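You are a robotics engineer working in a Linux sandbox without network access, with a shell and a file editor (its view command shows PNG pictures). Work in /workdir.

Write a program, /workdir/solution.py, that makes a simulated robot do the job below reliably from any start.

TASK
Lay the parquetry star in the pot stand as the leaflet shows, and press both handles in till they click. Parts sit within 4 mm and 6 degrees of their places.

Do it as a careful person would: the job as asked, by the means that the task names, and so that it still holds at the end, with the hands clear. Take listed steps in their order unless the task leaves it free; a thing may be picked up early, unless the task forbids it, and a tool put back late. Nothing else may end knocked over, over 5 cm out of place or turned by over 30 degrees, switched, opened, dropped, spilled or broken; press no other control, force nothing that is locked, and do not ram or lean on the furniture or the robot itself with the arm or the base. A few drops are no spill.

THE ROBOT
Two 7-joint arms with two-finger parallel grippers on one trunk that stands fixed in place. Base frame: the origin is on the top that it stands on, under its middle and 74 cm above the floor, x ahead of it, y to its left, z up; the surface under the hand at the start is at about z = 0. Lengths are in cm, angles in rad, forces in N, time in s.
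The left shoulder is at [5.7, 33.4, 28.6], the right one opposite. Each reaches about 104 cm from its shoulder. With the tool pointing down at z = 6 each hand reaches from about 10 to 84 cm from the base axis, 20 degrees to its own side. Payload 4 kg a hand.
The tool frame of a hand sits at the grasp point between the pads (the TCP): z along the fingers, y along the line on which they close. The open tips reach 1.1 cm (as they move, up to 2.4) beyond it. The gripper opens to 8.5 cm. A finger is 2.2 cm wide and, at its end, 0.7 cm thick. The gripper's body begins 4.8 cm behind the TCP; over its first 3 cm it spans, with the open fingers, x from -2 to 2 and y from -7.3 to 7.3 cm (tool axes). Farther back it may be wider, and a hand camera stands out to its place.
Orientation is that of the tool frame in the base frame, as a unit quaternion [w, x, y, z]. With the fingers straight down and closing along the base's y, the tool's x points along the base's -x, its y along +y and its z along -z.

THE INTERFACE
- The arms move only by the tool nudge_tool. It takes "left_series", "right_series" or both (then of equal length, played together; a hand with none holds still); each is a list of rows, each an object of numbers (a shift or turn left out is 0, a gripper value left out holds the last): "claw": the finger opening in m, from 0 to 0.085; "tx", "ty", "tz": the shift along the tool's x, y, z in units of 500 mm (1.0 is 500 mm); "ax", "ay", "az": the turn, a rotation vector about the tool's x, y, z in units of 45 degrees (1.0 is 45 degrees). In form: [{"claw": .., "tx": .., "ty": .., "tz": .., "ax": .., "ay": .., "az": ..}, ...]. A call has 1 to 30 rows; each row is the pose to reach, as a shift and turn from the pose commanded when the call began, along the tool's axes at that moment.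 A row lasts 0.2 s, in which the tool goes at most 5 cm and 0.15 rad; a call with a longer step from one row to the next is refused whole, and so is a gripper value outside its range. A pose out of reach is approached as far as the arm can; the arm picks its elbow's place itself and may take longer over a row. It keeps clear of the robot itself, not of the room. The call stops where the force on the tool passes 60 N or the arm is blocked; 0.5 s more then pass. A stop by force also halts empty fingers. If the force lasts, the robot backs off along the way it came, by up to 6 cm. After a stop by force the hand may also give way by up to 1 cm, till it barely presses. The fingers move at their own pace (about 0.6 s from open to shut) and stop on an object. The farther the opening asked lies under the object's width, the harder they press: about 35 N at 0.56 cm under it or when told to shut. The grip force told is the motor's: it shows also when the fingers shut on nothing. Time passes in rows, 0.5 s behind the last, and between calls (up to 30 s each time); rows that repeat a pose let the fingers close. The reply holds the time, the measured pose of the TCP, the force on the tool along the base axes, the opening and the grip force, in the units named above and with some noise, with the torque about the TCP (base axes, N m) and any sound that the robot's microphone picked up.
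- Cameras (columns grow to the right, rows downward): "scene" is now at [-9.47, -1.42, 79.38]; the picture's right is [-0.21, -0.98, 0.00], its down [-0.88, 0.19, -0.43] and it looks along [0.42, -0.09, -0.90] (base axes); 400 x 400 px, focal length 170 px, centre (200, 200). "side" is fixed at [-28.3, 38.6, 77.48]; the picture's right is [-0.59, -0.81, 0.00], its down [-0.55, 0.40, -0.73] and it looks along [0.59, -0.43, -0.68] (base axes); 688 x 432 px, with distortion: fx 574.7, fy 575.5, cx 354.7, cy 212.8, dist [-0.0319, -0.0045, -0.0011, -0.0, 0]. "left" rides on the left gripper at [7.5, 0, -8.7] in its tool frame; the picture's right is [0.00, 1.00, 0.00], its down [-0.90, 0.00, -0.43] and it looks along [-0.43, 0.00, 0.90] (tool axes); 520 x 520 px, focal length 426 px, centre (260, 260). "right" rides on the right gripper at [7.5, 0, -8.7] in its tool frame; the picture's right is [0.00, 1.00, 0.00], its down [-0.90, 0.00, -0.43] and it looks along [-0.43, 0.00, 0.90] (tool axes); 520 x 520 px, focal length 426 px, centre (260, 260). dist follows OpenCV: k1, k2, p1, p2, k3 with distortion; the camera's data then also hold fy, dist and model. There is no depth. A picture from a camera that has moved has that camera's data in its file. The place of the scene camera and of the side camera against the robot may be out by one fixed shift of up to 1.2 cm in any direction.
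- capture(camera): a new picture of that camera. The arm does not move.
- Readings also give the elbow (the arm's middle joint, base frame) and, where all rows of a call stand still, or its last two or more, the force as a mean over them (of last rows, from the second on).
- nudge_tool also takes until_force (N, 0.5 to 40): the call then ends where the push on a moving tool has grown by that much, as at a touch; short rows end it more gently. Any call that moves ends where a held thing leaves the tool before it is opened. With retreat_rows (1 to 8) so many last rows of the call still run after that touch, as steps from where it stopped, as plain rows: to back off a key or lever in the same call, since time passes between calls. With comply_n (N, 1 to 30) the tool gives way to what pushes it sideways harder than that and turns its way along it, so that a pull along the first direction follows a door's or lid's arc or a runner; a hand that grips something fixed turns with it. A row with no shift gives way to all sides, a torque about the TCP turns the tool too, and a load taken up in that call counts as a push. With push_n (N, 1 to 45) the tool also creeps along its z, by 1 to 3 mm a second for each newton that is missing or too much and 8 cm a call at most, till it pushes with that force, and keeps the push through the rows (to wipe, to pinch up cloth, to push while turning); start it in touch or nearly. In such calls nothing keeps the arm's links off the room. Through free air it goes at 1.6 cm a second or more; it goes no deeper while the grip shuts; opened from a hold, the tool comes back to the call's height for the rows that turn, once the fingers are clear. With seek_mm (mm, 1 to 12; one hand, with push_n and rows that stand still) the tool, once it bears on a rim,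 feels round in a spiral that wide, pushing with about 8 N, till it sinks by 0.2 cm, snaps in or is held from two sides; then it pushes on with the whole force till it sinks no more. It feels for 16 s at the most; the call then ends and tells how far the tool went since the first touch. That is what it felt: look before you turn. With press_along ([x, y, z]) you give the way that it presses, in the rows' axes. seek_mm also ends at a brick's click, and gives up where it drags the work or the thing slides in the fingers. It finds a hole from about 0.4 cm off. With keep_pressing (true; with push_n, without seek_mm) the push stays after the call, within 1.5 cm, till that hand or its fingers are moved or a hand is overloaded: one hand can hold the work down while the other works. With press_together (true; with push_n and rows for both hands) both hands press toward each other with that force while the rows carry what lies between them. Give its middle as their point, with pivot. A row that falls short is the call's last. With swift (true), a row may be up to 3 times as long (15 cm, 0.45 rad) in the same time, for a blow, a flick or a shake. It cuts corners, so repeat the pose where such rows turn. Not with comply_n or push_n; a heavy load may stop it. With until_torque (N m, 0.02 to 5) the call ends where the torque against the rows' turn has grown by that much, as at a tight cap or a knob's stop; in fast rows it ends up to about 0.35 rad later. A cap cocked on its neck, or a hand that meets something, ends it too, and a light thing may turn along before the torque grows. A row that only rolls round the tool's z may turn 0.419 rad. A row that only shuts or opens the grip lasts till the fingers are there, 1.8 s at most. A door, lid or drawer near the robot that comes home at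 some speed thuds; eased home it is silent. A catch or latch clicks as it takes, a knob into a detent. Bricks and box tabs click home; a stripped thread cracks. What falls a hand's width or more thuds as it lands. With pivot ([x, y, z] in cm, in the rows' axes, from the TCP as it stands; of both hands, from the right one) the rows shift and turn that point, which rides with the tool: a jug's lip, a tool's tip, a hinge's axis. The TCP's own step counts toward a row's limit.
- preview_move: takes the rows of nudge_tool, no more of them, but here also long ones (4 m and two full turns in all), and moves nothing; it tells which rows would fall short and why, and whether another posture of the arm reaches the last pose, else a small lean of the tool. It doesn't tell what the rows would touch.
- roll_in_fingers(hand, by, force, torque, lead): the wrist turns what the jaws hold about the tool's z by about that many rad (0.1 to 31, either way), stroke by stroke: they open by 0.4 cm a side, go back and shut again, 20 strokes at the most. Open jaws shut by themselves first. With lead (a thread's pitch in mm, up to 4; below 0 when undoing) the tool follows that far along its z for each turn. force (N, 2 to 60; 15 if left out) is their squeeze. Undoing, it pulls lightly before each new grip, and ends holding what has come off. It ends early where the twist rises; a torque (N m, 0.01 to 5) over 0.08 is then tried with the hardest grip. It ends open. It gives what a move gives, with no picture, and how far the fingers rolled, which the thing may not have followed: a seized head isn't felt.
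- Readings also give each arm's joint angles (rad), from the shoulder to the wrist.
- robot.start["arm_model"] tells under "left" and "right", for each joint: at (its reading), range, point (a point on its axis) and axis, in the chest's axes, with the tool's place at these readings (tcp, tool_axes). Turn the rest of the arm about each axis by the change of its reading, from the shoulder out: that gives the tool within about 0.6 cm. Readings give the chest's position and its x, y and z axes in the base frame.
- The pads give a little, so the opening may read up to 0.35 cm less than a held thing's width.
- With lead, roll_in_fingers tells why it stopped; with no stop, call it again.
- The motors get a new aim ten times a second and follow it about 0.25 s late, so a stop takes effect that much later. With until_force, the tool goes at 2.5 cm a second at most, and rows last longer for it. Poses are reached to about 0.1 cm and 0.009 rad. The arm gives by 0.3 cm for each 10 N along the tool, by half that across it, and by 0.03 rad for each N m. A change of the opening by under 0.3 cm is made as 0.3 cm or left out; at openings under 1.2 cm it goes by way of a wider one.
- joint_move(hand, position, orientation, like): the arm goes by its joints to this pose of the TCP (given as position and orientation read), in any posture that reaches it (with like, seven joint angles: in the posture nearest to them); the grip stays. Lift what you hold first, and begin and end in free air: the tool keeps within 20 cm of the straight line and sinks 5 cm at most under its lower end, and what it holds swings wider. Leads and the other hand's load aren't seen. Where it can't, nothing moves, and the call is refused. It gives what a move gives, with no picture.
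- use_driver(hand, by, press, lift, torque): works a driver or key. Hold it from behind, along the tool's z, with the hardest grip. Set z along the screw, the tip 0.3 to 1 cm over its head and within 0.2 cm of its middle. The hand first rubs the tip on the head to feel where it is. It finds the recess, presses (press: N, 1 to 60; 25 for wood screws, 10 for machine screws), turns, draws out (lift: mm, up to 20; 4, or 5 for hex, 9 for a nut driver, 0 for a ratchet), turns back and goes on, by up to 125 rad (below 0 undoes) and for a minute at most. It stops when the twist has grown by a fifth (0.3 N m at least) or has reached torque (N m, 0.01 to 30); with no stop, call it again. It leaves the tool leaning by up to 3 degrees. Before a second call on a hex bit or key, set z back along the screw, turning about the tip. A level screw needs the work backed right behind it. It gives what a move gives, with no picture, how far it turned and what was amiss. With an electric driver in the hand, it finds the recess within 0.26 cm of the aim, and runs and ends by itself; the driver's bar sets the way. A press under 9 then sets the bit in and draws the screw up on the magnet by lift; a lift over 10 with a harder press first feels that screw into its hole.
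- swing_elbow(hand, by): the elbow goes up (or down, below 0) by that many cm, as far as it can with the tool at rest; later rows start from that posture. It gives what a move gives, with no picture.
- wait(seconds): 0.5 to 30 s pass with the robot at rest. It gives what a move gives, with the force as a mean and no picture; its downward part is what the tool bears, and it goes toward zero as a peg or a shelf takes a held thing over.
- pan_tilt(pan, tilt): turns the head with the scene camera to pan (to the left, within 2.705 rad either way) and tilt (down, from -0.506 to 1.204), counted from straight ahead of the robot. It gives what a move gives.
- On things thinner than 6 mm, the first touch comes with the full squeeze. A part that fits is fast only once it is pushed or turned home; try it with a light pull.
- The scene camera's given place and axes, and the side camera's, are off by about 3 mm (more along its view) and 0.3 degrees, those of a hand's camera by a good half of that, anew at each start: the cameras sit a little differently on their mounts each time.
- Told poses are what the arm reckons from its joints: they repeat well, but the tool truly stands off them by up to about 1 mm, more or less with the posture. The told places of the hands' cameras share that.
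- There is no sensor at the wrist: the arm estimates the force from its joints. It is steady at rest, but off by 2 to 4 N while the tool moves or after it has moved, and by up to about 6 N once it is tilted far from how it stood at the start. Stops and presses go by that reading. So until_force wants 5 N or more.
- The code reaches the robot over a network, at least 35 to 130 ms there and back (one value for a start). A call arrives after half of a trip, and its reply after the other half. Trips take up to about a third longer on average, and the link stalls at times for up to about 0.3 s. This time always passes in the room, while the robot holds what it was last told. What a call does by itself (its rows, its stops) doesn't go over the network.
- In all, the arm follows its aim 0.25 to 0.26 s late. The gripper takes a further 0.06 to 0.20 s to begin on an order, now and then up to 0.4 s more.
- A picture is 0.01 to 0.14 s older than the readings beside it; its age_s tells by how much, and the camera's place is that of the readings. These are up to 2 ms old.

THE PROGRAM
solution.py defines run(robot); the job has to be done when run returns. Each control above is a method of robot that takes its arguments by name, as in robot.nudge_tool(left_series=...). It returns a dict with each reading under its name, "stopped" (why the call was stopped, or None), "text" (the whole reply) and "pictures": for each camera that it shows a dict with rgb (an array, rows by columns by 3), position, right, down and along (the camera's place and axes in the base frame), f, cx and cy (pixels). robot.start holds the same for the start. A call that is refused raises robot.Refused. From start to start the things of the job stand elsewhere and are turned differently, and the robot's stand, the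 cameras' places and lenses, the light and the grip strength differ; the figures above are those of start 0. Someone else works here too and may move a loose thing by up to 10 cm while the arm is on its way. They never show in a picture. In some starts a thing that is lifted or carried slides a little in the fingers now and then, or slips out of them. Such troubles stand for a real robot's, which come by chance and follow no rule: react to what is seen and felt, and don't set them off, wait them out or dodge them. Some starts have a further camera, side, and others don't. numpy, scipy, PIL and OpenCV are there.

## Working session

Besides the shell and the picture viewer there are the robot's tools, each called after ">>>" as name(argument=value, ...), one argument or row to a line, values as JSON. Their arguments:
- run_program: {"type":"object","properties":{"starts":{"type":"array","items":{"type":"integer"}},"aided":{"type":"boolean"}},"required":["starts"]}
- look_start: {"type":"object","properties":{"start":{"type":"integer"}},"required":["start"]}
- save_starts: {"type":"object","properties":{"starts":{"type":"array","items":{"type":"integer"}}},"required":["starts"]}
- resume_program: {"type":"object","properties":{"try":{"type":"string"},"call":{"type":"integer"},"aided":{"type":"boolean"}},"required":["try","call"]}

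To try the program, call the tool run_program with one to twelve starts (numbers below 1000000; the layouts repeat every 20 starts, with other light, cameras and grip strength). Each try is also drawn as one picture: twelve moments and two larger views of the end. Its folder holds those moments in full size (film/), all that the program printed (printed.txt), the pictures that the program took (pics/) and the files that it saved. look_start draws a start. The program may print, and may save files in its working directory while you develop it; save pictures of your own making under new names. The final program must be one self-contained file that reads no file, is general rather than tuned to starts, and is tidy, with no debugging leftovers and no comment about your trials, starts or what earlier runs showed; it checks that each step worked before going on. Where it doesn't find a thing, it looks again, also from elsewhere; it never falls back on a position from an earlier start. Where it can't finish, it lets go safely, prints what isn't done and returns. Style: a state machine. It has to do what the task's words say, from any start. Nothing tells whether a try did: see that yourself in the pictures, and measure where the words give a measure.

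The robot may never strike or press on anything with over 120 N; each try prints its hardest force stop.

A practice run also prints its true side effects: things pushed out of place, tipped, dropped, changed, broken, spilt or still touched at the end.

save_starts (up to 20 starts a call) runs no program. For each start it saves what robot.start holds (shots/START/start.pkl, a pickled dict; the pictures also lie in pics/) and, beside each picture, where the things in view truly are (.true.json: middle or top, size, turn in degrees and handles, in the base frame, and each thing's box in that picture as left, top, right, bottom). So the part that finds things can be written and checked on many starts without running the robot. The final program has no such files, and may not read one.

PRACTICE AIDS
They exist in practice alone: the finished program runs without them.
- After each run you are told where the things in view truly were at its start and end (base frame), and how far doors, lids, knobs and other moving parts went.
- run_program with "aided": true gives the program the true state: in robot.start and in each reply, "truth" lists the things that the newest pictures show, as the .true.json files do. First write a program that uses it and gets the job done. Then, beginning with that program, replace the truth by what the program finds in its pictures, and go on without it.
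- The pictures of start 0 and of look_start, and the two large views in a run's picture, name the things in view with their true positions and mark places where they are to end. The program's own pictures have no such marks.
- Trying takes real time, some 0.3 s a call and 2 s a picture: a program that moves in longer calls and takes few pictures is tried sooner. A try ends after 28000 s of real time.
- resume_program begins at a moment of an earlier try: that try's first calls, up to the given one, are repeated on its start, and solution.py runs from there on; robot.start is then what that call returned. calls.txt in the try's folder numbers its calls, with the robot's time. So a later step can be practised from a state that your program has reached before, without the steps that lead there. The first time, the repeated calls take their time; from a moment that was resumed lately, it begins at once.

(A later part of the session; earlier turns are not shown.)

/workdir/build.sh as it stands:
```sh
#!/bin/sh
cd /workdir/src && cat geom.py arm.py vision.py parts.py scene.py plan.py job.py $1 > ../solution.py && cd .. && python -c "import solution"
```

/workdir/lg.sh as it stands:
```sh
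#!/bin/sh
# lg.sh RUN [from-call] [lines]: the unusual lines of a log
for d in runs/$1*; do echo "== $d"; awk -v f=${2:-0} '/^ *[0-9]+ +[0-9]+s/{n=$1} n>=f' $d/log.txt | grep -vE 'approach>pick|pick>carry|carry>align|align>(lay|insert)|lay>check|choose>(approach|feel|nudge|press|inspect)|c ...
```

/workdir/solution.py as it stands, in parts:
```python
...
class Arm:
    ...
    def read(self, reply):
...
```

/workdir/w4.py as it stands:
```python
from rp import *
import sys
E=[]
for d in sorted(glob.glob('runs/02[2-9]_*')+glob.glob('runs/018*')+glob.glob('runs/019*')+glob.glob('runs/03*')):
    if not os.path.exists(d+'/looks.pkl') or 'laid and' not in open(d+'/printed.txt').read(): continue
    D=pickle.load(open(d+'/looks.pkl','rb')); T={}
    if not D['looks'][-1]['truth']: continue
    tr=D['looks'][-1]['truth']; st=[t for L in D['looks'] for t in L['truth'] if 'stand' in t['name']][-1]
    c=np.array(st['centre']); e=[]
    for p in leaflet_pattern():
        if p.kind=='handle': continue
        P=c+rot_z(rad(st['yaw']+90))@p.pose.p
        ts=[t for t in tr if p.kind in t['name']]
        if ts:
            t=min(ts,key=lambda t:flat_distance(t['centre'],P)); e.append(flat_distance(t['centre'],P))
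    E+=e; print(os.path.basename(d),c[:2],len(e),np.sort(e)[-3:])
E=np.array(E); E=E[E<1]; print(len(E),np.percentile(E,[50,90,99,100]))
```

>>> run_program(
  starts=[401,402,406,409,411,413,418,419,412,405],
  aided=true,
)

```text
start 401: the program ran to its end; ended at 940 s after 667 calls; force stops 0; side effects: none; picture: runs/027_start401/film.png
truly, at the start (base frame, cm): cream diamond middle [43.6, 35.2, 0.7], turned -73.0 degrees; black diamond middle [23.2, 11.5, 1.6], turned -14.0 degrees; cream diamond middle [23.2, -28.7, 1.6], turned -14.0 degrees; black diamond middle [32.0, -22.1, 1.6], turned 24.0 degrees; cream diamond middle [46.4, 8.6, 1.3], turned -88.0 degrees; black diamond middle [42.4, -31.5, 1.6], turned 94.0 degrees; red diamond middle [32.0, 12.1, 1.6], turned 24.0 degrees; red diamond middle [23.2, 18.7, 1.6], turned -14.0 degrees; red diamond middle [40.8, 18.7, 1.6], turned -8.0 degrees; red diamond middle [18.6, -7.6, 1.6], turned -94.0 degrees; red diamond middle [41.7, -21.6, 1.6], turned 126.0 degrees; red diamond middle [32.0, -29.3, 1.6], turned 24.0 degrees; bar handle middle [43.9, 24.7, 1.5], turned -70.0 degrees; bar handle middle [29.0, -42.1, 1.2], turned -138.0 degrees; parquetry leaflet middle [59.8, -7.5, 13.3], turned -91.0 degrees; pot stand middle [32.0, -5.0, 1.8], turned -90.0 degrees
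truly, at the end (base frame, cm): cream diamond middle [32.0, -8.8, 2.6], turned -90.0 degrees; black diamond middle [29.0, -6.9, 2.6], turned 30.0 degrees; cream diamond middle [35.1, -3.2, 2.6], turned 30.0 degrees; black diamond middle [35.2, -6.9, 2.6], turned -30.0 degrees; cream diamond middle [28.9, -3.1, 2.6], turned 150.0 degrees; black diamond middle [32.0, -1.3, 2.6], turned 90.0 degrees; red diamond middle [35.1, 0.5, 2.6], turned -30.0 degrees; red diamond middle [28.8, -10.5, 2.6], turned -30.0 degrees; red diamond middle [35.2, -10.5, 2.6], turned 30.0 degrees; red diamond middle [38.3, -5.1, 2.6], turned -90.0 degrees; red diamond middle [28.9, 0.5, 2.6], turned -150.0 degrees; red diamond middle [25.9, -5.1, 2.6], turned 89.0 degrees; bar handle middle [32.0, 4.8, 3.8], turned -90.0 degrees; bar handle middle [32.0, -14.8, 3.8], turned 90.0 degrees
The star is laid and both handles have clicked.
940s sim 1036s real {'retract': 1, 'survey': 1, 'approach': 17, 'pick': 16, 'lay': 12, 'feel': 14, 'put_aside': 2, 'slide': 2, 'inspect': 3, 'regain_stand': 1, 'insert': 2, 'press': 2}

start 402: the program ran to its end; ended at 1045 s after 749 calls; force stops 0; side effects: none; picture: runs/027_start402/film.png
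truly, at the start (base frame, cm): cream diamond middle [27.0, 19.3, 1.6], turned 24.0 degrees; black diamond middle [16.0, 12.1, 1.6], turned 109.0 degrees; cream diamond middle [18.2, -28.7, 1.6], turned -14.0 degrees; black diamond middle [27.0, -22.1, 1.6], turned 24.0 degrees; cream diamond middle [39.2, 17.0, 1.6], turned 10.0 degrees; black diamond middle [35.8, -28.7, 1.6], turned -8.0 degrees; red diamond middle [46.1, 25.0, 0.7], turned -165.0 degrees; red diamond middle [16.1, 21.4, 1.6], turned -93.0 degrees; red diamond middle [31.7, 32.7, 1.1], turned 112.0 degrees; red diamond middle [18.2, -21.5, 1.6], turned -14.0 degrees; red diamond middle [35.8, -21.5, 1.6], turned -8.0 degrees; red diamond middle [27.0, -29.3, 1.6], turned 24.0 degrees; bar handle middle [34.5, 25.5, 1.5], turned 82.0 degrees; bar handle middle [26.8, -41.2, 1.3], turned -65.0 degrees; parquetry leaflet middle [55.2, -9.1, 13.3], turned -87.0 degrees; pot stand middle [27.0, -5.0, 1.8], turned -90.0 degrees
truly, at the end (base frame, cm): cream diamond middle [30.1, -3.2, 2.6], turned 30.0 degrees; black diamond middle [24.0, -6.8, 2.6], turned 30.0 degrees; cream diamond middle [27.0, -8.7, 2.6], turned -90.0 degrees; black diamond middle [30.0, -6.8, 2.6], turned -30.0 degrees; cream diamond middle [23.9, -3.1, 2.6], turned -30.0 degrees; black diamond middle [27.0, -1.4, 2.6], turned -90.0 degrees; red diamond middle [33.2, -5.0, 2.6], turned 90.0 degrees; red diamond middle [24.0, 0.5, 2.6], turned 30.0 degrees; red diamond middle [20.8, -5.2, 2.6], turned 90.0 degrees; red diamond middle [30.2, -10.4, 2.6], turned 30.0 degrees; red diamond middle [30.2, 0.4, 2.6], turned -30.0 degrees; red diamond middle [23.8, -10.4, 2.6], turned -30.0 degrees; bar handle middle [27.0, 4.8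, 3.8], turned -90.0 degrees; bar handle middle [27.0, -14.8, 3.8], turned 90.0 degrees
The star is laid and both handles have clicked.
1045s sim 1105s real {'retract': 1, 'survey': 1, 'approach': 20, 'pick': 17, 'lay': 13, 'feel': 13, 'lost': 1, 'search': 1, 'inspect': 3, 'slide': 1, 'withdraw': 1, 'refuse': 2, 'put_aside': 2, 'insert': 2, 'press': 2}

start 406: the program ran to its end; ended at 1281 s after 835 calls; force stops 0; side effects: none; picture: runs/027_start406/film.png
truly, at the start (base frame, cm): cream diamond middle [31.4, 27.6, 0.7], turned -83.0 degrees; black diamond middle [18.2, 1.5, 1.6], turned -14.0 degrees; cream diamond middle [18.2, -38.7, 1.6], turned -14.0 degrees; black diamond middle [27.0, -32.1, 1.6], turned 24.0 degrees; cream diamond middle [38.3, 2.0, 1.6], turned 127.0 degrees; black diamond middle [35.8, -38.7, 1.6], turned -8.0 degrees; red diamond middle [27.0, 2.1, 1.6], turned 24.0 degrees; red diamond middle [18.2, 8.7, 1.6], turned -14.0 degrees; red diamond middle [38.3, 18.2, 1.6], turned 174.0 degrees; red diamond middle [18.2, -31.5, 1.6], turned -14.0 degrees; red diamond middle [35.8, -31.5, 1.6], turned -8.0 degrees; red diamond middle [27.0, -39.3, 1.6], turned 24.0 degrees; bar handle middle [45.0, 11.3, 0.6], turned -106.0 degrees; bar handle middle [29.7, -52.7, 0.9], turned -56.0 degrees; parquetry leaflet middle [54.5, -15.0, 13.3], turned -90.0 degrees; pot stand middle [27.0, -15.0, 1.8], turned -90.0 degrees
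truly, at the end (base frame, cm): cream diamond middle [23.8, -13.2, 2.6], turned -30.0 degrees; black diamond middle [27.0, -11.4, 2.6], turned -91.0 degrees; cream diamond middle [27.0, -18.6, 2.6], turned -90.0 degrees; black diamond middle [23.9, -16.8, 2.6], turned 30.0 degrees; cream diamond middle [30.2, -13.2, 2.6], turned 30.0 degrees; black diamond middle [30.1, -16.8, 2.6], turned -30.0 degrees; red diamond middle [23.9, -20.4, 2.6], turned -30.0 degrees; red diamond middle [30.2, -9.6, 2.6], turned -30.0 degrees; red diamond middle [20.7, -15.1, 2.6], turned 90.0 degrees; red diamond middle [30.2, -20.5, 2.6], turned 30.0 degrees; red diamond middle [33.3, -15.0, 2.6], turned 90.0 degrees; red diamond middle [23.9, -9.6, 2.6], turned 29.0 degrees; bar handle middle [27.0, -24.8, 3.8], turned 90.0 degrees; bar handle middle [27.0, -5.2, 3.8], turned 90.0 degrees
The star is laid and both handles have clicked.
1281s sim 1389s real {'retract': 1, 'survey': 1, 'approach': 20, 'pick': 20, 'lay': 13, 'feel': 14, 'search': 4, 'slide': 2, 'put_aside': 2, 'withdraw': 1, 'lost': 1, 'inspect': 4, 'insert': 2, 'press': 2}

start 409: the program ran to its end; ended at 1002 s after 706 calls; force stops 0; side effects: none; picture: runs/027_start409/film.png
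truly, at the start (base frame, cm): cream diamond middle [40.8, 31.7, 1.6], turned 121.0 degrees; black diamond middle [24.7, 22.4, 1.6], turned 165.0 degrees; cream diamond middle [23.2, -18.7, 1.6], turned -14.0 degrees; black diamond middle [32.0, -12.1, 1.6], turned 24.0 degrees; cream diamond middle [44.3, 20.1, 1.6], turned -7.0 degrees; black diamond middle [40.8, -18.7, 1.6], turned -8.0 degrees; red diamond middle [35.5, 21.8, 1.6], turned -135.0 degrees; red diamond middle [18.9, 28.9, 1.6], turned 179.0 degrees; red diamond middle [41.9, 41.5, 1.3], turned 86.0 degrees; red diamond middle [23.2, -11.5, 1.6], turned -14.0 degrees; red diamond middle [40.8, -11.5, 1.6], turned -8.0 degrees; red diamond middle [32.0, -19.3, 1.6], turned 24.0 degrees; bar handle middle [32.1, 41.0, 1.1], turned 63.0 degrees; bar handle middle [28.3, -29.7, 1.6], turned -90.0 degrees; pot stand middle [32.0, 5.0, 1.8], turned -90.0 degrees; parquetry project board middle [32.0, 5.0, 1.2], turned -90.0 degrees
truly, at the end (base frame, cm): cream diamond middle [32.0, 1.4, 2.6], turned 90.0 degrees; black diamond middle [32.0, 8.6, 2.6], turned -90.0 degrees; cream diamond middle [28.9, 6.9, 2.6], turned -30.0 degrees; black diamond middle [35.1, 3.1, 2.6], turned -30.0 degrees; cream diamond middle [35.2, 6.9, 2.6], turned 30.0 degrees; black diamond middle [28.8, 3.2, 2.6], turned 30.0 degrees; red diamond middle [35.2, 10.4, 2.6], turned 150.0 degrees; red diamond middle [38.2, 4.9, 2.6], turned -90.0 degrees; red diamond middle [35.2, -0.4, 2.6], turned 30.0 degrees; red diamond middle [28.9, -0.4, 2.6], turned -30.0 degrees; red diamond middle [28.9, 10.5, 2.6], turned 30.0 degrees; red diamond middle [25.7, 4.9, 2.6], turned 90.0 degrees; bar handle middle [32.0, 14.8,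 3.8], turned -90.0 degrees; bar handle middle [32.0, -4.8, 3.8], turned 90.0 degrees
The star is laid and both handles have clicked.
1002s sim 1145s real {'retract': 1, 'survey': 1, 'approach': 16, 'pick': 16, 'lay': 12, 'feel': 16, 'slide': 4, 'inspect': 3, 'put_aside': 2, 'insert': 2, 'press': 2}

start 411: the program ran to its end; ended at 940 s after 707 calls; force stops 0; side effects: none; picture: runs/027_start411/film.png
truly, at the start (base frame, cm): cream diamond middle [32.0, 19.3, 1.6], turned 24.0 degrees; black diamond middle [23.2, 11.5, 1.6], turned -14.0 degrees; cream diamond middle [23.2, -28.7, 1.6], turned -14.0 degrees; black diamond middle [32.0, -22.1, 1.6], turned 24.0 degrees; cream diamond middle [41.6, 12.5, 1.6], turned 99.0 degrees; black diamond middle [40.8, -28.7, 1.6], turned -8.0 degrees; red diamond middle [32.0, 12.1, 1.6], turned 24.0 degrees; red diamond middle [18.9, 20.0, 1.6], turned 40.0 degrees; red diamond middle [44.3, 23.7, 1.6], turned -51.0 degrees; red diamond middle [23.2, -21.5, 1.6], turned -14.0 degrees; red diamond middle [40.8, -21.5, 1.6], turned -8.0 degrees; red diamond middle [32.0, -29.3, 1.6], turned 24.0 degrees; bar handle middle [35.0, 30.5, 1.3], turned 79.0 degrees; bar handle middle [39.3, -35.9, 1.5], turned -171.0 degrees; parquetry leaflet middle [59.7, -4.8, 13.3], turned -96.0 degrees; pot stand middle [32.0, -5.0, 1.8], turned -90.0 degrees
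truly, at the end (base frame, cm): cream diamond middle [35.1, -3.1, 2.6], turned 30.0 degrees; black diamond middle [28.9, -6.7, 2.6], turned 30.0 degrees; cream diamond middle [28.9, -3.2, 2.6], turned -30.0 degrees; black diamond middle [35.1, -6.7, 2.6], turned -30.0 degrees; cream diamond middle [32.0, -8.6, 2.6], turned 90.0 degrees; black diamond middle [32.0, -1.3, 2.6], turned 90.0 degrees; red diamond middle [35.1, 0.5, 2.6], turned -30.0 degrees; red diamond middle [25.8, -5.0, 2.6], turned 90.0 degrees; red diamond middle [38.3, -5.0, 2.6], turned -90.0 degrees; red diamond middle [28.9, -10.4, 2.6], turned -30.0 degrees; red diamond middle [28.8, 0.4, 2.6], turned 30.0 degrees; red diamond middle [35.1, -10.3, 2.6], turned 30.0 degrees; bar handle middle [32.0, 4.8, 3.8], turned -90.0 degrees; bar handle middle [32.0, -14.8, 3.8], turned 90.0 degrees
The star is laid and both handles have clicked.
940s sim 1022s real {'retract': 1, 'survey': 1, 'approach': 17, 'pick': 16, 'lay': 12, 'feel': 12, 'inspect': 2, 'refuse': 1, 'put_aside': 2, 'insert': 2, 'press': 2}

start 413: the program ran to its end; ended at 1261 s after 842 calls; force stops 0; side effects: none; picture: runs/027_start413/film.png
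truly, at the start (base frame, cm): cream diamond middle [41.8, 19.0, 1.6], turned -17.0 degrees; black diamond middle [23.2, 6.5, 1.6], turned -14.0 degrees; cream diamond middle [23.2, -33.7, 1.6], turned -14.0 degrees; black diamond middle [32.0, -27.1, 1.6], turned 24.0 degrees; cream diamond middle [40.8, 6.5, 1.6], turned -8.0 degrees; black diamond middle [40.8, -33.7, 1.6], turned -8.0 degrees; red diamond middle [32.0, 7.1, 1.6], turned 24.0 degrees; red diamond middle [19.3, 16.2, 1.6], turned 93.0 degrees; red diamond middle [35.3, 28.1, 1.1], turned -92.0 degrees; red diamond middle [23.2, -26.5, 1.6], turned -14.0 degrees; red diamond middle [40.8, -26.5, 1.6], turned -8.0 degrees; red diamond middle [32.0, -34.3, 1.6], turned 24.0 degrees; bar handle middle [33.1, 16.7, 1.5], turned -164.0 degrees; bar handle middle [22.8, -46.3, 1.2], turned -102.0 degrees; parquetry leaflet middle [58.8, -18.1, 13.3], turned -94.0 degrees; pot stand middle [32.0, -10.0, 1.8], turned -90.0 degrees
truly, at the end (base frame, cm): cream diamond middle [28.9, -8.2, 2.6], turned -30.0 degrees; black diamond middle [35.2, -11.8, 2.6], turned -30.0 degrees; cream diamond middle [32.1, -13.6, 2.6], turned -90.0 degrees; black diamond middle [28.9, -11.7, 2.6], turned 29.0 degrees; cream diamond middle [35.1, -8.2, 2.6], turned 30.0 degrees; black diamond middle [32.1, -6.4, 2.6], turned 90.0 degrees; red diamond middle [35.3, -4.7, 2.6], turned -30.0 degrees; red diamond middle [28.9, -4.6, 2.6], turned 30.0 degrees; red diamond middle [28.8, -15.5, 2.6], turned 150.0 degrees; red diamond middle [25.7, -10.0, 2.6], turned -90.0 degrees; red diamond middle [38.3, -9.9, 2.6], turned 90.0 degrees; red diamond middle [35.2, -15.5, 2.6], turned 30.0 degrees; bar handle middle [32.0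, -19.8, 3.8], turned 90.0 degrees; bar handle middle [32.0, -0.2, 3.8], turned 90.0 degrees
The star is laid and both handles have clicked.
1261s sim 1359s real {'retract': 1, 'survey': 1, 'approach': 21, 'pick': 21, 'lost': 4, 'search': 5, 'inspect': 6, 'lay': 13, 'feel': 14, 'slide': 2, 'withdraw': 2, 'put_aside': 3, 'insert': 2, 'press': 2}

start 418: the program ran to its end; ended at 1345 s after 905 calls; force stops 0; side effects: none; picture: runs/027_start418/film.png
truly, at the start (base frame, cm): cream diamond middle [27.1, 27.6, 1.2], turned 97.0 degrees; black diamond middle [15.9, 5.8, 1.6], turned -153.0 degrees; cream diamond middle [18.2, -33.7, 1.6], turned -14.0 degrees; black diamond middle [27.0, -27.1, 1.6], turned 24.0 degrees; cream diamond middle [35.8, 6.5, 1.6], turned -8.0 degrees; black diamond middle [35.8, -33.7, 1.6], turned -8.0 degrees; red diamond middle [27.0, 7.1, 1.6], turned 24.0 degrees; red diamond middle [18.2, 13.7, 1.6], turned -14.0 degrees; red diamond middle [38.7, 21.1, 1.6], turned -63.0 degrees; red diamond middle [18.2, -26.5, 1.6], turned -14.0 degrees; red diamond middle [35.8, -26.5, 1.6], turned -8.0 degrees; red diamond middle [27.0, -34.3, 1.6], turned 24.0 degrees; bar handle middle [32.6, 24.0, 1.5], turned -150.0 degrees; bar handle middle [34.3, -41.7, 1.5], turned 54.0 degrees; parquetry leaflet middle [54.0, -9.3, 13.3], turned -96.0 degrees; pot stand middle [27.0, -10.0, 1.8], turned -90.0 degrees
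truly, at the end (base frame, cm): cream diamond middle [23.8, -8.2, 2.6], turned -30.0 degrees; black diamond middle [30.1, -11.8, 2.6], turned 150.0 degrees; cream diamond middle [27.0, -13.7, 2.6], turned 90.0 degrees; black diamond middle [23.8, -11.9, 2.6], turned 30.0 degrees; cream diamond middle [30.3, -8.2, 2.6], turned 30.0 degrees; black diamond middle [27.0, -6.3, 2.6], turned 90.0 degrees; red diamond middle [30.1, -4.5, 2.6], turned -30.0 degrees; red diamond middle [20.7, -10.1, 2.6], turned -90.0 degrees; red diamond middle [23.8, -4.5, 2.6], turned -151.0 degrees; red diamond middle [30.2, -15.4, 2.6], turned -149.0 degrees; red diamond middle [23.9, -15.5, 2.6], turned -30.0 degrees; red diamond middle [33.3, -10.1, 2.6], turned -90.0 degrees; bar handle middle [27.0, -0.2, 3.8], turned 90.0 degrees; bar handle middle [27.0, -19.8, 3.8], turned -90.0 degrees
The star is laid and both handles have clicked.
1345s sim 1453s real {'retract': 1, 'survey': 1, 'approach': 22, 'pick': 21, 'lay': 14, 'feel': 18, 'lost': 3, 'search': 4, 'put_aside': 3, 'slide': 5, 'nudge': 1, 'refuse': 1, 'inspect': 4, 'withdraw': 2, 'insert': 2, 'press': 2}

start 419: the program ran to its end; ended at 985 s after 664 calls; force stops 0; side effects: none; picture: runs/027_start419/film.png
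truly, at the start (base frame, cm): cream diamond middle [32.0, 24.3, 1.6], turned 24.0 degrees; black diamond middle [23.2, 16.5, 1.6], turned -14.0 degrees; cream diamond middle [23.2, -23.7, 1.6], turned -14.0 degrees; black diamond middle [32.0, -17.1, 1.6], turned 24.0 degrees; cream diamond middle [40.8, 16.5, 1.6], turned -8.0 degrees; black diamond middle [45.3, -26.4, 1.6], turned 70.0 degrees; red diamond middle [32.0, 17.1, 1.6], turned 24.0 degrees; red diamond middle [23.8, 26.9, 1.6], turned 69.0 degrees; red diamond middle [49.6, 22.7, 0.7], turned 168.0 degrees; red diamond middle [23.2, -16.5, 1.6], turned -14.0 degrees; red diamond middle [40.8, -16.5, 1.6], turned -8.0 degrees; red diamond middle [36.2, -24.6, 1.6], turned -11.0 degrees; bar handle middle [39.2, 37.7, 1.1], turned 145.0 degrees; bar handle middle [47.0, -40.7, 0.6], turned -176.0 degrees; parquetry leaflet middle [61.5, -2.8, 13.3], turned -90.0 degrees; pot stand middle [32.0, 0.0, 1.8], turned -90.0 degrees
truly, at the end (base frame, cm): cream diamond middle [28.8, 1.8, 2.6], turned -30.0 degrees; black diamond middle [28.8, -1.7, 2.6], turned 30.0 degrees; cream diamond middle [32.0, -3.5, 2.6], turned -90.0 degrees; black diamond middle [35.2, -1.7, 2.6], turned -30.0 degrees; cream diamond middle [35.0, 1.8, 2.6], turned 30.0 degrees; black diamond middle [31.9, 3.6, 2.6], turned 90.0 degrees; red diamond middle [35.2, 5.4, 2.6], turned -30.0 degrees; red diamond middle [25.7, 0.0, 2.6], turned 90.0 degrees; red diamond middle [35.1, -5.5, 2.6], turned -150.0 degrees; red diamond middle [28.9, -5.4, 2.6], turned -29.0 degrees; red diamond middle [28.8, 5.5, 2.6], turned 31.0 degrees; red diamond middle [38.3, 0.0, 2.6], turned 90.0 degrees; bar handle middle [32.0, -9.8, 3.8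], turned 90.0 degrees; bar handle middle [32.0, 9.8, 3.8], turned -90.0 degrees
The star is laid and both handles have clicked.
985s sim 1050s real {'retract': 1, 'survey': 1, 'approach': 15, 'pick': 15, 'lay': 12, 'feel': 15, 'slide': 3, 'inspect': 2, 'insert': 2, 'press': 2, 'put_aside': 1}

start 412: the program ran to its end; ended at 897 s after 664 calls; force stops 0; side effects: none; picture: runs/027_start412/film.png
truly, at the start (base frame, cm): cream diamond middle [27.0, 19.3, 1.6], turned 24.0 degrees; black diamond middle [18.2, 11.5, 1.6], turned -14.0 degrees; cream diamond middle [18.2, -28.7, 1.6], turned -14.0 degrees; black diamond middle [27.0, -22.1, 1.6], turned 24.0 degrees; cream diamond middle [39.7, 15.7, 1.6], turned -130.0 degrees; black diamond middle [35.8, -28.7, 1.6], turned -8.0 degrees; red diamond middle [27.0, 12.1, 1.6], turned 24.0 degrees; red diamond middle [18.2, 18.7, 1.6], turned -14.0 degrees; red diamond middle [41.6, 24.5, 1.3], turned 146.0 degrees; red diamond middle [18.2, -21.5, 1.6], turned -14.0 degrees; red diamond middle [35.8, -21.5, 1.6], turned -8.0 degrees; red diamond middle [27.0, -29.3, 1.6], turned 24.0 degrees; bar handle middle [33.9, 26.8, 1.5], turned 4.0 degrees; bar handle middle [36.5, -36.8, 1.5], turned -179.0 degrees; parquetry leaflet middle [55.6, -6.7, 13.3], turned -87.0 degrees; pot stand middle [27.0, -5.0, 1.8], turned -90.0 degrees
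truly, at the end (base frame, cm): cream diamond middle [30.1, -3.1, 2.6], turned 30.0 degrees; black diamond middle [24.0, -6.7, 2.6], turned 30.0 degrees; cream diamond middle [27.0, -8.6, 2.6], turned -90.0 degrees; black diamond middle [30.2, -6.8, 2.6], turned -30.0 degrees; cream diamond middle [23.9, -3.1, 2.6], turned 150.0 degrees; black diamond middle [27.0, -1.3, 2.6], turned -90.0 degrees; red diamond middle [30.1, 0.5, 2.6], turned -29.0 degrees; red diamond middle [30.1, -10.4, 2.6], turned 30.0 degrees; red diamond middle [33.3, -5.1, 2.6], turned 90.0 degrees; red diamond middle [20.7, -5.0, 2.6], turned -90.0 degrees; red diamond middle [23.8, 0.5, 2.6], turned 30.0 degrees; red diamond middle [23.9, -10.3, 2.6], turned -30.0 degrees; bar handle middle [27.0, 4.8, 3.8], turned -90.0 degrees; bar handle middle [27.0, -14.8, 3.8], turned 90.0 degrees
The star is laid and both handles have clicked.
897s sim 1017s real {'retract': 1, 'survey': 1, 'approach': 15, 'pick': 15, 'lay': 12, 'feel': 13, 'inspect': 3, 'insert': 2, 'press': 2, 'put_aside': 1, 'slide': 1}

start 405: the program ran to its end; ended at 1024 s after 693 calls; force stops 0; side effects: none; picture: runs/027_start405/film.png
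truly, at the start (base frame, cm): cream diamond middle [33.1, 25.3, 1.6], turned 74.0 degrees; black diamond middle [23.2, 16.5, 1.6], turned -14.0 degrees; cream diamond middle [23.2, -23.7, 1.6], turned -14.0 degrees; black diamond middle [32.0, -17.1, 1.6], turned 24.0 degrees; cream diamond middle [37.9, 15.2, 1.6], turned -9.0 degrees; black diamond middle [42.2, -26.8, 1.6], turned -55.0 degrees; red diamond middle [33.4, 39.3, 0.7], turned 164.0 degrees; red diamond middle [23.5, 25.6, 1.6], turned -100.0 degrees; red diamond middle [40.5, 26.7, 1.6], turned 113.0 degrees; red diamond middle [23.2, -16.5, 1.6], turned -14.0 degrees; red diamond middle [42.8, -16.3, 1.6], turned 20.0 degrees; red diamond middle [32.0, -24.3, 1.6], turned 24.0 degrees; bar handle middle [50.5, 25.2, 0.6], turned 70.0 degrees; bar handle middle [38.5, -36.4, 1.2], turned -65.0 degrees; pot stand middle [32.0, 0.0, 1.8], turned -90.0 degrees; parquetry project board middle [32.0, 0.0, 1.2], turned -90.0 degrees
truly, at the end (base frame, cm): cream diamond middle [32.1, -3.6, 2.6], turned 90.0 degrees; black diamond middle [29.1, -1.8, 2.6], turned 30.0 degrees; cream diamond middle [28.9, 1.9, 2.6], turned -30.0 degrees; black diamond middle [35.1, -1.7, 2.6], turned -30.0 degrees; cream diamond middle [35.2, 1.9, 2.6], turned 30.0 degrees; black diamond middle [32.1, 3.6, 2.6], turned 90.0 degrees; red diamond middle [25.9, 0.0, 2.6], turned 89.0 degrees; red diamond middle [28.9, 5.5, 2.6], turned -150.0 degrees; red diamond middle [38.3, 0.0, 2.6], turned 90.0 degrees; red diamond middle [35.2, -5.5, 2.6], turned 30.0 degrees; red diamond middle [35.2, 5.5, 2.6], turned -30.0 degrees; red diamond middle [28.9, -5.4, 2.6], turned -30.0 degrees; bar handle middle [32.0, 9.8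, 3.8], turned -90.0 degrees; bar handle middle [32.0, -9.8, 3.8], turned 90.0 degrees
The star is laid and both handles have clicked.
1024s sim 1103s real {'retract': 1, 'survey': 1, 'approach': 18, 'pick': 18, 'lay': 12, 'feel': 13, 'search': 4, 'slide': 1, 'inspect': 2, 'lost': 2, 'insert': 2, 'press': 2}
```

```bash
cd /workdir; for r in 413 418 406; do ./lg.sh 027_start$r 0 90 | grep -v 'short\|touch\|snap\|slide>check\|choose>slide\|press>choose' | cut -c1-125; done; python w4.py | tail -11
```

```text
== runs/027_start413
   0     3s retract>survey 
   2    57s survey>choose cream:3 black:3 red:6 handle:2
  52   108s carry>lost 
    [55] nudge_tool row 7 (right hand): the held thing left the tool
  55   108s lost>search 
  56   126s search>inspect cream [38.6  -0.82  3.29] err [ 0.14 -0.01  0.08] yaw 0.1 tilt 22.0/25
  69   149s inspect>choose ..............[]
 218   339s pick>search 
 223   353s search>choose black [ 31.83 -27.22   2.24] err [-0.17 -0.12 -0.01] yaw -0.0 tilt 0.0/0
 283   438s carry>lost 
    [285] nudge_tool row 18 (right hand): the held thing left the tool
 285   439s lost>search 
 286   454s search>inspect black [ 35.36 -15.18   4.34] err [0.2 0.  0.1] yaw -0.1 tilt 7.6/9
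 297   473s inspect>choose DDD.D.........[('black', array([ 35.24, -15.27,   4.29]))]
 319   498s carry>lost 
    [321] nudge_tool row 12 (right hand): the held thing left the tool
 321   499s lost>search 
 322   514s search>inspect black [31.84 -6.02  3.21] err [ 0.14 -0.02 -0.04] yaw 0.3 tilt 0.0/0
 333   531s inspect>choose DDDfD.........[]
 410   630s carry>lost 
    [412] nudge_tool row 6 (right hand): the held thing left the tool
 412   630s lost>search 
 413   644s search>inspect red [32.66  4.88  2.18] err [ 0.06 -0.02 -0.07] yaw -0.2 tilt 0.0/0
 423   662s inspect>choose DtDDDD........[]
 566   851s lay>withdraw  hold [ 0.23  0.07 -0.38] [ 1.06 -9.05 -0.55] stand [32.18 -9.98  2.58] -0.4
 568   852s withdraw>align 
 570   854s lay>withdraw  hold [ 0.23  0.07 -0.39] [ 1.05 -9.07 -0.51] stand [ 32.17 -10.     2.6 ] -0.3
 572   856s withdraw>put_aside 
 573   866s put_aside>choose 
 704  1058s inspect>choose DDDDDDDDDDDD..[]
 726  1093s pick>put_aside 
 731  1099s put_aside>choose 
 752  1131s insert>choose  hold [0.02 0.06 0.02] [-0.45 -1.43 -0.06] stand [32.05 -9.99  2.64] -0.2
 777  1174s pick>put_aside 
 782  1182s put_aside>choose 
 805  1216s insert>choose  hold [0.16 0.06 0.21] [-0.35 -0.94 -0.5 ] stand [ 32.01 -10.02   2.56] -0.2
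 828  1251s inspect>choose DDDDDDDDDDDDDD[]
 839  1251s choose>finish 
== runs/027_start418
   0     3s retract>survey 
   2    57s survey>choose cream:3 black:3 red:6 handle:2
 138   227s carry>lost 
    [140] nudge_tool row 10 (left hand): the held thing left the tool
 140   228s lost>search 
 141   242s search>choose red [ 18.3  -26.51   2.24] err [ 0.1  -0.01 -0.01] yaw 0.1 tilt 0.0/0 cream [ 23.96 -30.11   3.22] 
 158   272s pick>put_aside 
 164   281s put_aside>choose 
 181   310s pick>search 
 189   324s search>choose 
 437   644s carry>lost 
    [439] nudge_tool row 5 (left hand): the held thing left the tool
 439   645s lost>search 
 440   658s search>choose red [ 27.66 -31.7    2.22] err [-0.04 -0.   -0.03] yaw 0.5 tilt 0.0/0
 480   712s feel>nudge err [ 0.    0.28 -0.43] yaw 0.7 tilt 0.0/12
 485   721s nudge>check 
 547   799s approach>refuse err [-0.04  0.08 -0.02] yaw -0.1 tilt 0.0/0
 549   799s refuse>choose 
 562   822s carry>lost 
    [564] nudge_tool row 12 (left hand): the held thing left the tool
 564   823s lost>search 
 565   836s search>inspect red [ 19.08 -17.12   2.98] err [0.09 0.03 0.01] yaw -0.1 tilt 29.8/33
 575   854s inspect>choose DDDDDDDDt.D...[]
 627   931s lay>withdraw  hold [ 0.04 -0.01  0.05] [-0.16  0.49 -0.32] stand [ 26.97 -10.06   2.5 ] -0.2
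 628   932s withdraw>align 
 630   934s lay>withdraw  hold [-0.   -0.01  0.04] [-0.19  0.64 -0.22] stand [ 26.94 -10.03   2.52] -0.1
 631   936s withdraw>put_aside 
 632   942s put_aside>choose 
 680  1009s pick>put_aside 
 685  1017s put_aside>choose 
 730  1080s inspect>choose DDttDDDDDtDD..[]
 793  1169s inspect>choose DDDDDDDDDDDD..[]
 826  1227s insert>choose  hold [-0.02 -0.04 -0.02] [ 0.13 -1.21  0.18] stand [ 26.93 -10.     2.62] -0.0
 872  1297s insert>choose  hold [ 0.07 -0.01  0.09] [ 0.12 -1.9   0.  ] stand [ 27.03 -10.02   2.57] -0.0
 890  1334s inspect>choose DDDDDDDDDDDDDD[]
 902  1334s choose>finish 
== runs/027_start406
   0     3s retract>survey 
   2    58s survey>choose cream:3 black:3 red:6 handle:2
  81   148s pick>search 
    [86] nudge_tool row 3 (right hand): the held thing left the tool
  88   162s search>choose cream [29.92 27.5   1.31] err [ 0.02 -0.1  -0.04] yaw -0.6 tilt 0.0/0
 471   665s pick>search 
 477   691s search>choose 
    [488] joint_move None dq 0.03
    [495] joint_move None dq 0.07
 544   772s pick>put_aside 
 550   778s put_aside>choose 
 573   807s lay>withdraw  hold [ 0.03 -0.03  0.04] [ 0.1   0.11 -0.2 ] stand [ 27.04 -15.05   2.62] -0.2
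    [574] nudge_tool row 1 (left hand): the held thing left the tool
 574   808s withdraw>lost 
 575   809s lost>search 
 576   824s search>inspect red [22.99 -8.66  3.94] err [-0.01  0.04 -0.01] yaw 0.1 tilt 0.0/0
 587   842s inspect>choose DDDDDDDD.DDD..[('red', array([23.03, -8.61,  3.97]))]
 631   901s inspect>choose DDDDDDDDDDDD..[]
 664   942s insert>choose  hold [0.06 0.04 0.11] [ 0.32 -0.8  -0.76] stand [ 26.99 -15.09   2.56] 0.0
 691  1017s pick>search 
    [700] nudge_tool row 3 (right hand): the held thing left the tool
 702  1040s search>choose handle [44.43  9.61  0.61] err [-0.04 -0.04  0.01] yaw -0.4 tilt 90.0/91
 725  1102s pick>put_aside 
 732  1114s put_aside>choose 
    [762] joint_move REFUSED it found no way there; nothing moved
    [767] joint_move None dq 0.01
 770  1192s insert>choose  hold [ 0.18 -0.05  0.01] [ 0.24 -0.89  0.38] stand [ 27.07 -15.07   2.63] 0.0
    [782] joint_move None dq 0.00
 794  1228s inspect>choose DDDDDDDDDDDtDD[]
 821  1269s inspect>choose DDDDDDDDDDDDDD[]
 832  1269s choose>finish 
027_start401 [32. -5.] 12 [0.16 0.17 0.22]
027_start402 [27. -5.] 12 [0.15 0.16 0.22]
027_start405 [32.  0.] 12 [0.13 0.2  0.25]
027_start406 [ 27. -15.] 12 [0.08 0.08 0.1 ]
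027_start409 [32.  5.] 12 [0.1  0.1  0.14]
027_start411 [32. -5.] 12 [0.13 0.13 0.16]
027_start412 [27. -5.] 12 [0.1  0.16 0.19]
027_start413 [ 32. -10.] 12 [0.11 0.13 0.22]
027_start418 [ 27. -10.] 12 [0.1  0.1  0.15]
027_start419 [32.  0.] 12 [0.13 0.14 0.15]
528 [0.08 0.16 0.25 0.32]
```

```bash
cd /workdir && ./build.sh && wc solution.py && awk 'length>120{print FILENAME": "FNR}' solution.py; python -m pyflakes solution.py 2>&1 | head; python - <<'E'
import ast,re,collections
src=open('solution.py').read(); t=ast.parse(src)
words=collections.Counter(re.findall(r'[A-Za-z_][A-Za-z_0-9]*',src))
defs=set()
for n in ast.walk(t):
    if isinstance(n,(ast.FunctionDef,ast.ClassDef)): defs.add(n.name)
    if isinstance(n,ast.Name) and isinstance(n.ctx,ast.Store): defs.add(n.id)
    if isinstance(n,ast.Attribute) and isinstance(n.ctx,ast.Store): defs.add(n.attr)
    if isinstance(n,ast.arg): defs.add(n.arg)
print('once:',[d for d in defs if words[d]==1])
st=collections.Counter(n.attr for n in ast.walk(t) if isinstance(n,ast.Attribute) and isinstance(n.ctx,ast.Store))
ld=collections.Counter(n.attr for n in ast.walk(t) if isinstance(n,ast.Attribute) and isinstance(n.ctx,ast.Load))
print('stored, never read:',[a for a in st if not ld[a]])
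for f in ast.walk(t):
    if isinstance(f,ast.FunctionDef):
        loads={n.id for n in ast.walk(f) if isinstance(n,ast.Name) and isinstance(n.ctx,ast.Load)}
        stores={n.id for n in ast.walk(f) if isinstance(n,ast.Name) and isinstance(n.ctx,ast.Store)}|{a.arg for a in f.args.args}
        u=stores-loads-{'_','self'}
        if u: print(f.name,u)
E
grep -n -i 'open(\|pickle\|truth\|print(\|debug\|todo\|earlier\|trial' solution.py; grep -n '#' solution.py | grep -v '# ----'
```

```text
  2026  11974 100904 solution.py
python3.13: No module named pyflakes
once: ['__call__', '__matmul__']
stored, never read: []
2022:        print("Not done: " + "; ".join(missing) if missing else "The star is laid and both handles have clicked.")
```

```bash
cd /workdir && cat src/vision.py
```

```text
# ---------------------------------------------------------------- pictures and edge fitting

def box_corners(x, y, z):
    return np.array([(a, b, c) for a in x for b in y for c in z], float)


def finger_solids(width):
    """Convex pieces, in the tool frame, that cover the fingers at this opening."""
    tip, half = finger_reach(width), width / 2
    solids = []
    for s in (-1, 1):
        pad = box_corners((-1.1, 1.1), (s * half, s * (half + 0.7)), (tip - 3.8, tip))
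        back = box_corners((-0.9, 0.9), (s * half, s * (half + 1.35)), (tip - 4.0, tip - 0.6))
        joint = box_corners((-1.8, 1.8), (s * (half - 0.2), s * (half + 3.0)), (tip - 5.7, tip - 3.9))
        knuckle = box_corners((-2.0, 2.0), (s * 0.5, s * 7.0), (-7.5,))
        solids += [pad, back, joint, np.vstack([joint[::2], knuckle])]
    return solids


class View:
    """A hand camera's picture, with the camera's corrected place and the fingers masked out."""

    def __init__(self, picture, tool, width, mount, tint):
        axes = np.stack([picture["right"], picture["down"], picture["along"]], axis=1)
        self.camera = tool @ mount @ tool.inverse() @ Pose(picture["position"], axes)
        self.picture, self.tool, self.width, self.tint = picture, tool, width, tint
        self.f = float(picture["f"])
        self.centre = np.array([picture["cx"], picture["cy"]], float) - 0.5
        self.rgb = cv2.GaussianBlur(np.asarray(picture["rgb"], np.float32), (0, 0), 0.6)
        self.whole = np.ones(self.rgb.shape[:2], np.uint8)
        self.free = self.without([tool(solid) for solid in finger_solids(width)], self.whole)

    def corrected(self, mount, tint):
        return View(self.picture, self.tool, self.width, mount, tint)

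    def project(self, points):
        local = (np.asarray(points, float) - self.camera.p) @ self.camera.R
        return self.centre + self.f * local[..., :2] / np.maximum(local[..., 2:], 0.5)

    def back(self, pixel, z):
        """The point at the height z that shows at this pixel."""
        sight = self.camera.R @ np.append((pixel - self.centre) / self.f, 1)
        return self.camera.p + sight * (z - self.camera.p[2]) / min(sight[2], -0.05)

    def shows(self, points):
        """The share of the points that lie in the usable part of the picture."""
        return float(self.sees(self.project(points)).mean())

    def without(self, solids, mask=None, margin=3):
        """The mask of usable pixels, less those that the convex solids cover."""
        mask = (self.free if mask is None else mask).copy()
        for solid in solids:
            hull = cv2.convexHull(np.clip(self.project(solid), -3000, 3000).round().astype(np.int32))
            cv2.fillConvexPoly(mask, hull, 0)
            cv2.polylines(mask, [hull], True, 0, max(1, 2 * margin))
        return mask

    def overlap(self, solids, patch, mask=None):
        """How well the convex solids cover the patch's pixels about them, and only those."""
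        outlines = [self.project(solid) for solid in solids]
        low, high = (np.clip(end(np.vstack(outlines), axis=0) + rim, 0, patch.shape[::-1]).astype(int)
                     for end, rim in ((np.min, -15), (np.max, 15)))
        if np.any(high <= low):
            return 0.0
        window = np.s_[low[1]:high[1], low[0]:high[0]]
        covered = np.zeros(patch[window].shape, np.uint8)
        for outline in outlines:
            cv2.fillConvexPoly(covered, cv2.convexHull(np.clip(outline - low, -3000, 3000).round().astype(np.int32)), 1)
        usable = (self.free if mask is None else mask)[window]
        return (usable & covered & patch[window]).sum() / max(1, (usable & (covered | patch[window])).sum())

    def sample(self, image, uv, mode=cv2.INTER_LINEAR):
        grid = np.asarray(uv, np.float32).reshape(-1, uv.shape[-2], 2)
        values = cv2.remap(image, grid[..., 0], grid[..., 1], mode)
        return values.reshape(uv.shape[:-1] + image.shape[2:])

    def sees(self, uv, mask=None):
        return self.sample(self.free if mask is None else mask, uv, cv2.INTER_NEAREST) > 0

    def tones(self, rgb):
        """Brightness, red over green and green over blue, as logarithms against the grey board."""
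        log = np.log(rgb + 4) - self.tint
        return np.stack([log[..., 1], log[..., 0] - log[..., 1], log[..., 1] - log[..., 2]], axis=-1)


class Edges:
    """The steps that a picture shows near a model's edges, which are cut into short pieces."""

    POINTS, PEAKS = 10, 5

    def __init__(self, view, pose, segments, reach, mask=None, image=None, piece=22.0):
        """With an `image`, only steps count at which it falls from a segment's left to its right."""
        self.view = view
        ends = pose(segments)
        pixels = view.project(ends)
        counts = np.clip(np.round(np.linalg.norm(pixels[:, 1] - pixels[:, 0], axis=1) / piece), 1, 20).astype(int)
        self.source = np.repeat(np.arange(len(ends)), counts)
        rank = np.concatenate([np.arange(n) for n in counts])
        t = (rank[:, None] + (np.arange(self.POINTS) + 0.5) / self.POINTS) / counts[self.source, None]
        a, b = ends[self.source, :1], ends[self.source, 1:]
        points = a + t[..., None] * (b - a)
        uv = view.project(points)
        along = unit(uv[:, -1] - uv[:, 0])
        normal = np.stack([-along[:, 1], along[:, 0]], axis=1)
        offsets = np.arange(-np.ceil(reach) - 2, np.ceil(reach) + 3)
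        grid = uv[:, :, None] + offsets[:, None] * normal[:, None, None]
        seen = view.sees(grid, mask)
        values = view.sample(view.rgb if image is None else image[..., None], grid)
        both = seen[:, :, 2:] & seen[:, :, :-2]
        number = both.sum(axis=1)
        share = both[..., None] / np.maximum(number, 1)[:, None, :, None]
        slope = ((values[:, :, 2:] - values[:, :, :-2]) / 2 * share).sum(axis=1)
        if image is None:
            size = np.linalg.norm(slope, axis=-1) / np.sqrt(3)
            contrast = size / ((values[:, :, 1:-1] * share).sum(axis=1).mean(axis=-1) + 20)
        else:
            size = contrast = np.maximum(0, -slope[..., 0])
        good = number >= 0.6 * self.POINTS
        left, mid, right = size[:, :-2], size[:, 1:-1], size[:, 2:]
        peak = (mid > left) & (mid >= right) & good[:, :-2] & good[:, 1:-1] & good[:, 2:]
        place = offsets[2:-2] + 0.5 * (left - right) / np.minimum(left - 2 * mid + right, -1e-9)
        weight = peak * contrast[:, 1:-1] ** 2 / (contrast[:, 1:-1] ** 2 + 0.025 ** 2)
        weight *= 0.7 + 0.3 * size[:, 1:-1] / ((size * good).max(axis=1, keepdims=True) + 1e-9)
        best = np.argsort(-weight, axis=1)[:, :self.PEAKS]
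        keep = good[:, good.shape[1] // 2]
        self.place = np.take_along_axis(np.where(peak, place, 0), best, axis=1)[keep]
        self.weight = np.take_along_axis(weight, best, axis=1)[keep]
        self.point, self.normal, self.source = points.mean(axis=1)[keep], normal[keep], self.source[keep]
        self.shown = float(keep.mean())

    def gains(self, origin, axes):
        """Pixels that each piece moves across itself for a shift along, and a turn about, the axes."""
        motions = [np.broadcast_to(a, self.point.shape) for a in axes.T]
        motions += [np.cross(a, self.point - origin) for a in axes.T]
        here = self.view.project(self.point)
        return np.stack([np.sum((self.view.project(self.point + 1e-3 * m) - here) * self.normal, axis=1) / 1e-3
                         for m in motions], axis=1)


class Fit:
    """A fitted pose, the share of its visible edges that were found, and the share and count of those visible."""

    def __init__(self, pose, match=0.0, shown=0.0, count=0):
        self.pose, self.match, self.shown, self.count = pose, match, shown, count


def view_slips(found):
    """Pixels that each piece moves for the errors between views, which grow as the hand turns between them."""
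    views = list(dict.fromkeys(edges.view for edges in found))
    apart = max(np.linalg.norm(rotvec(view.tool.R @ views[0].tool.R.T)) for view in views)
    slip = (len(views) > 1) * (0.4 + 1.2 * min(1.0, apart))
    return slip * np.block([[edges.normal * (edges.view is view) for view in views] for edges in found])


def fit_pose(guess, find_edges, sigma, axes=np.eye(3), reaches=(12, 5, 4), sharp=0.8):
    """Moves a model until its edges lie on those in the pictures.

    find_edges(pose, reach) gives a list of Edges; sigma tells how far the guess may be out, as
    shifts along and turns about the axes (0 holds it); reaches are the search widths in pixels,
    and sharp is how well an edge is expected to fit.
    """
    sigma = np.asarray(sigma, float)
    random = np.random.default_rng(0)
    moved, pose = np.zeros(6), guess
    for reach in reaches:
        found = find_edges(pose, reach)
        if sum(len(e.point) for e in found) < 4:
            return Fit(guess)
        gain = np.hstack([np.vstack([e.gains(pose.p, axes) for e in found]) * sigma, view_slips(found)])
        place, weight = np.vstack([e.place for e in found]), np.vstack([e.weight for e in found])
        size = gain.shape[1]
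        state = np.pad(moved, (0, size - 6))
        tries = random.normal(size=(48, size)) * np.minimum(1, 0.45 * reach / (np.abs(gain).max(axis=0) + 1e-9))
        tries[0] = 0
        for blur in np.geomspace(max(sharp, reach / 5), max(sharp, reach / 12), 8):
            miss = place - (tries @ gain.T)[..., None]
            likely = weight * np.exp(-0.5 * (miss / blur) ** 2)
            share = likely / (likely.sum(axis=2, keepdims=True) + 0.12) / blur ** 2
            curvature = (share.sum(axis=2)[:, None] * gain.T) @ gain + np.eye(size)
            pull = (share * miss).sum(axis=2) @ gain - (state + tries)
            tries += np.linalg.solve(curvature, pull[..., None])[..., 0]
        miss = place - (tries @ gain.T)[..., None]
        likely = (weight * np.exp(-0.5 * (miss / blur) ** 2)).max(axis=2)
        best = np.argmax(np.log(likely + 0.12).sum(axis=1) - 0.5 * np.sum((state + tries) ** 2, axis=1))
        moved += tries[best, :6]
        step = tries[best, :6] * sigma
        pose = Pose(pose.p + axes @ step[:3], turn(axes @ step[3:]) @ pose.R)
    match = (weight * (np.abs(miss[best]) < 2 * sharp)).max(axis=1).mean()
    return Fit(pose, float(match), float(np.mean([e.shown for e in found])), len(place))


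def ring(points, z=None):
    """The sides of a closed outline as segments."""
    points = np.asarray(points, float)
    if z is not None:
        points = np.column_stack([points, np.full(len(points), z)])
    return np.stack([points, np.roll(points, -1, axis=0)], axis=1)


def trimmed(segments, cut):
    way = unit(segments[:, 1] - segments[:, 0])
    return np.stack([segments[:, 0] + cut * way, segments[:, 1] - cut * way], axis=1)


def prism_edges(outline, bottom, bevel, eye):
    """The edges that show from `eye` on a prism whose top lies at z = 0, left of its outline."""
    sides = ring(outline, 0.0)
    edges = []
    for side, out in zip(sides, np.cross(unit(sides[:, 1] - sides[:, 0]), UP)):
        sight = eye - side.mean(axis=0)
        facing = sight @ out / max(sight[2], 1e-3)
        if facing > 0 and bottom is not None:
            edges.append(side + bottom * UP)
        if facing > 0.12 or bottom is None:
            edges.append(side - bevel / 2 * (out + UP))
        elif facing <= 0:
            edges.append(side - bevel * (UP if facing > -1 else out))
    return np.array(edges)


def fit_model(guess, views, edges, sigma, axes=np.eye(3), reaches=(12, 5, 4), hiding=(), sharp=0.8):
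    """fit_pose for a model given as edges(eye), in views in which some solids may hide it."""
    masks = [view.without(hiding) for view in views]
    return fit_pose(guess, lambda pose, reach: [Edges(view, pose, edges(pose.inverse()(view.camera.p)), reach, mask)
                                                for view, mask in zip(views, masks)], sigma, axes, reaches, sharp)


class Grid:
    """Square cells over a part of the table; rows run along x, columns along y."""

    def __init__(self, low, high, cell):
        self.low, self.cell = np.array(low[:2], float), cell
        self.xy = np.stack(np.meshgrid(np.arange(low[0], high[0], cell), np.arange(low[1], high[1], cell),
                                       indexing="ij"), axis=-1)
        self.shape = self.xy.shape[:2]

    def index(self, points):
        cells = np.round((np.asarray(points)[..., :2] - self.low) / self.cell).astype(int)
        return np.clip(cells[..., 0], 0, self.shape[0] - 1), np.clip(cells[..., 1], 0, self.shape[1] - 1)

    def cover(self, outline):
        """Which cells lie inside the outline."""
        corners = (np.asarray(outline)[:, 1::-1] - self.low[::-1]) / self.cell
        return cv2.fillPoly(np.zeros(self.shape, np.uint8), [np.round(corners * 16).astype(np.int32)], 1, shift=4) > 0

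    def from_above(self, view, z):
        """The view's colours on the level z, and which cells it sees."""
        uv = view.project(np.dstack([self.xy, np.full(self.shape, z)]))
        return view.sample(view.rgb, uv), view.sees(uv)

    def mosaic(self, views, z, measure):
        """The mean over the views of measure(tones); 0 where none sees."""
        total, count = np.zeros(self.shape), np.zeros(self.shape)
        for view in views:
            rgb, seen = self.from_above(view, z)
            total += seen * measure(view.tones(rgb))
            count += seen
        return (total / np.maximum(count, 1)).astype(np.float32)

    def search(self, image, inside, around, yaws):
        """For each cell the best contrast between the outlines `inside` and what else `around` covers, and its yaw."""
        half = self.cell * np.ceil(np.linalg.norm(around, axis=1).max() / self.cell)
        patch = Grid((-half, -half), (half + self.cell / 2,) * 2, self.cell)
        scores = []
        for yaw in yaws:
            R = rot_z(yaw)[:2, :2]
            core = np.any([patch.cover(outline @ R.T) for outline in inside], axis=0)
            rest = patch.cover(around @ R.T) & ~core
            kernel = (core / core.sum() - rest / rest.sum()).astype(np.float32)
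            scores.append(cv2.filter2D(image, -1, kernel, borderType=cv2.BORDER_CONSTANT))
        return np.max(scores, axis=0), np.asarray(yaws)[np.argmax(scores, axis=0)]

    def peaks(self, score, yaw, z, floor, apart):
        """Poses at the score's local maxima over `floor`, the best first."""
        top = (score >= ndimage.maximum_filter(score, 2 * int(apart / self.cell) + 1)) & (score > floor)
        cells = sorted(zip(*np.nonzero(top)), key=lambda cell: -score[cell])
        return [Pose([*self.xy[cell], z], rot_z(yaw[cell])) for cell in cells]
```

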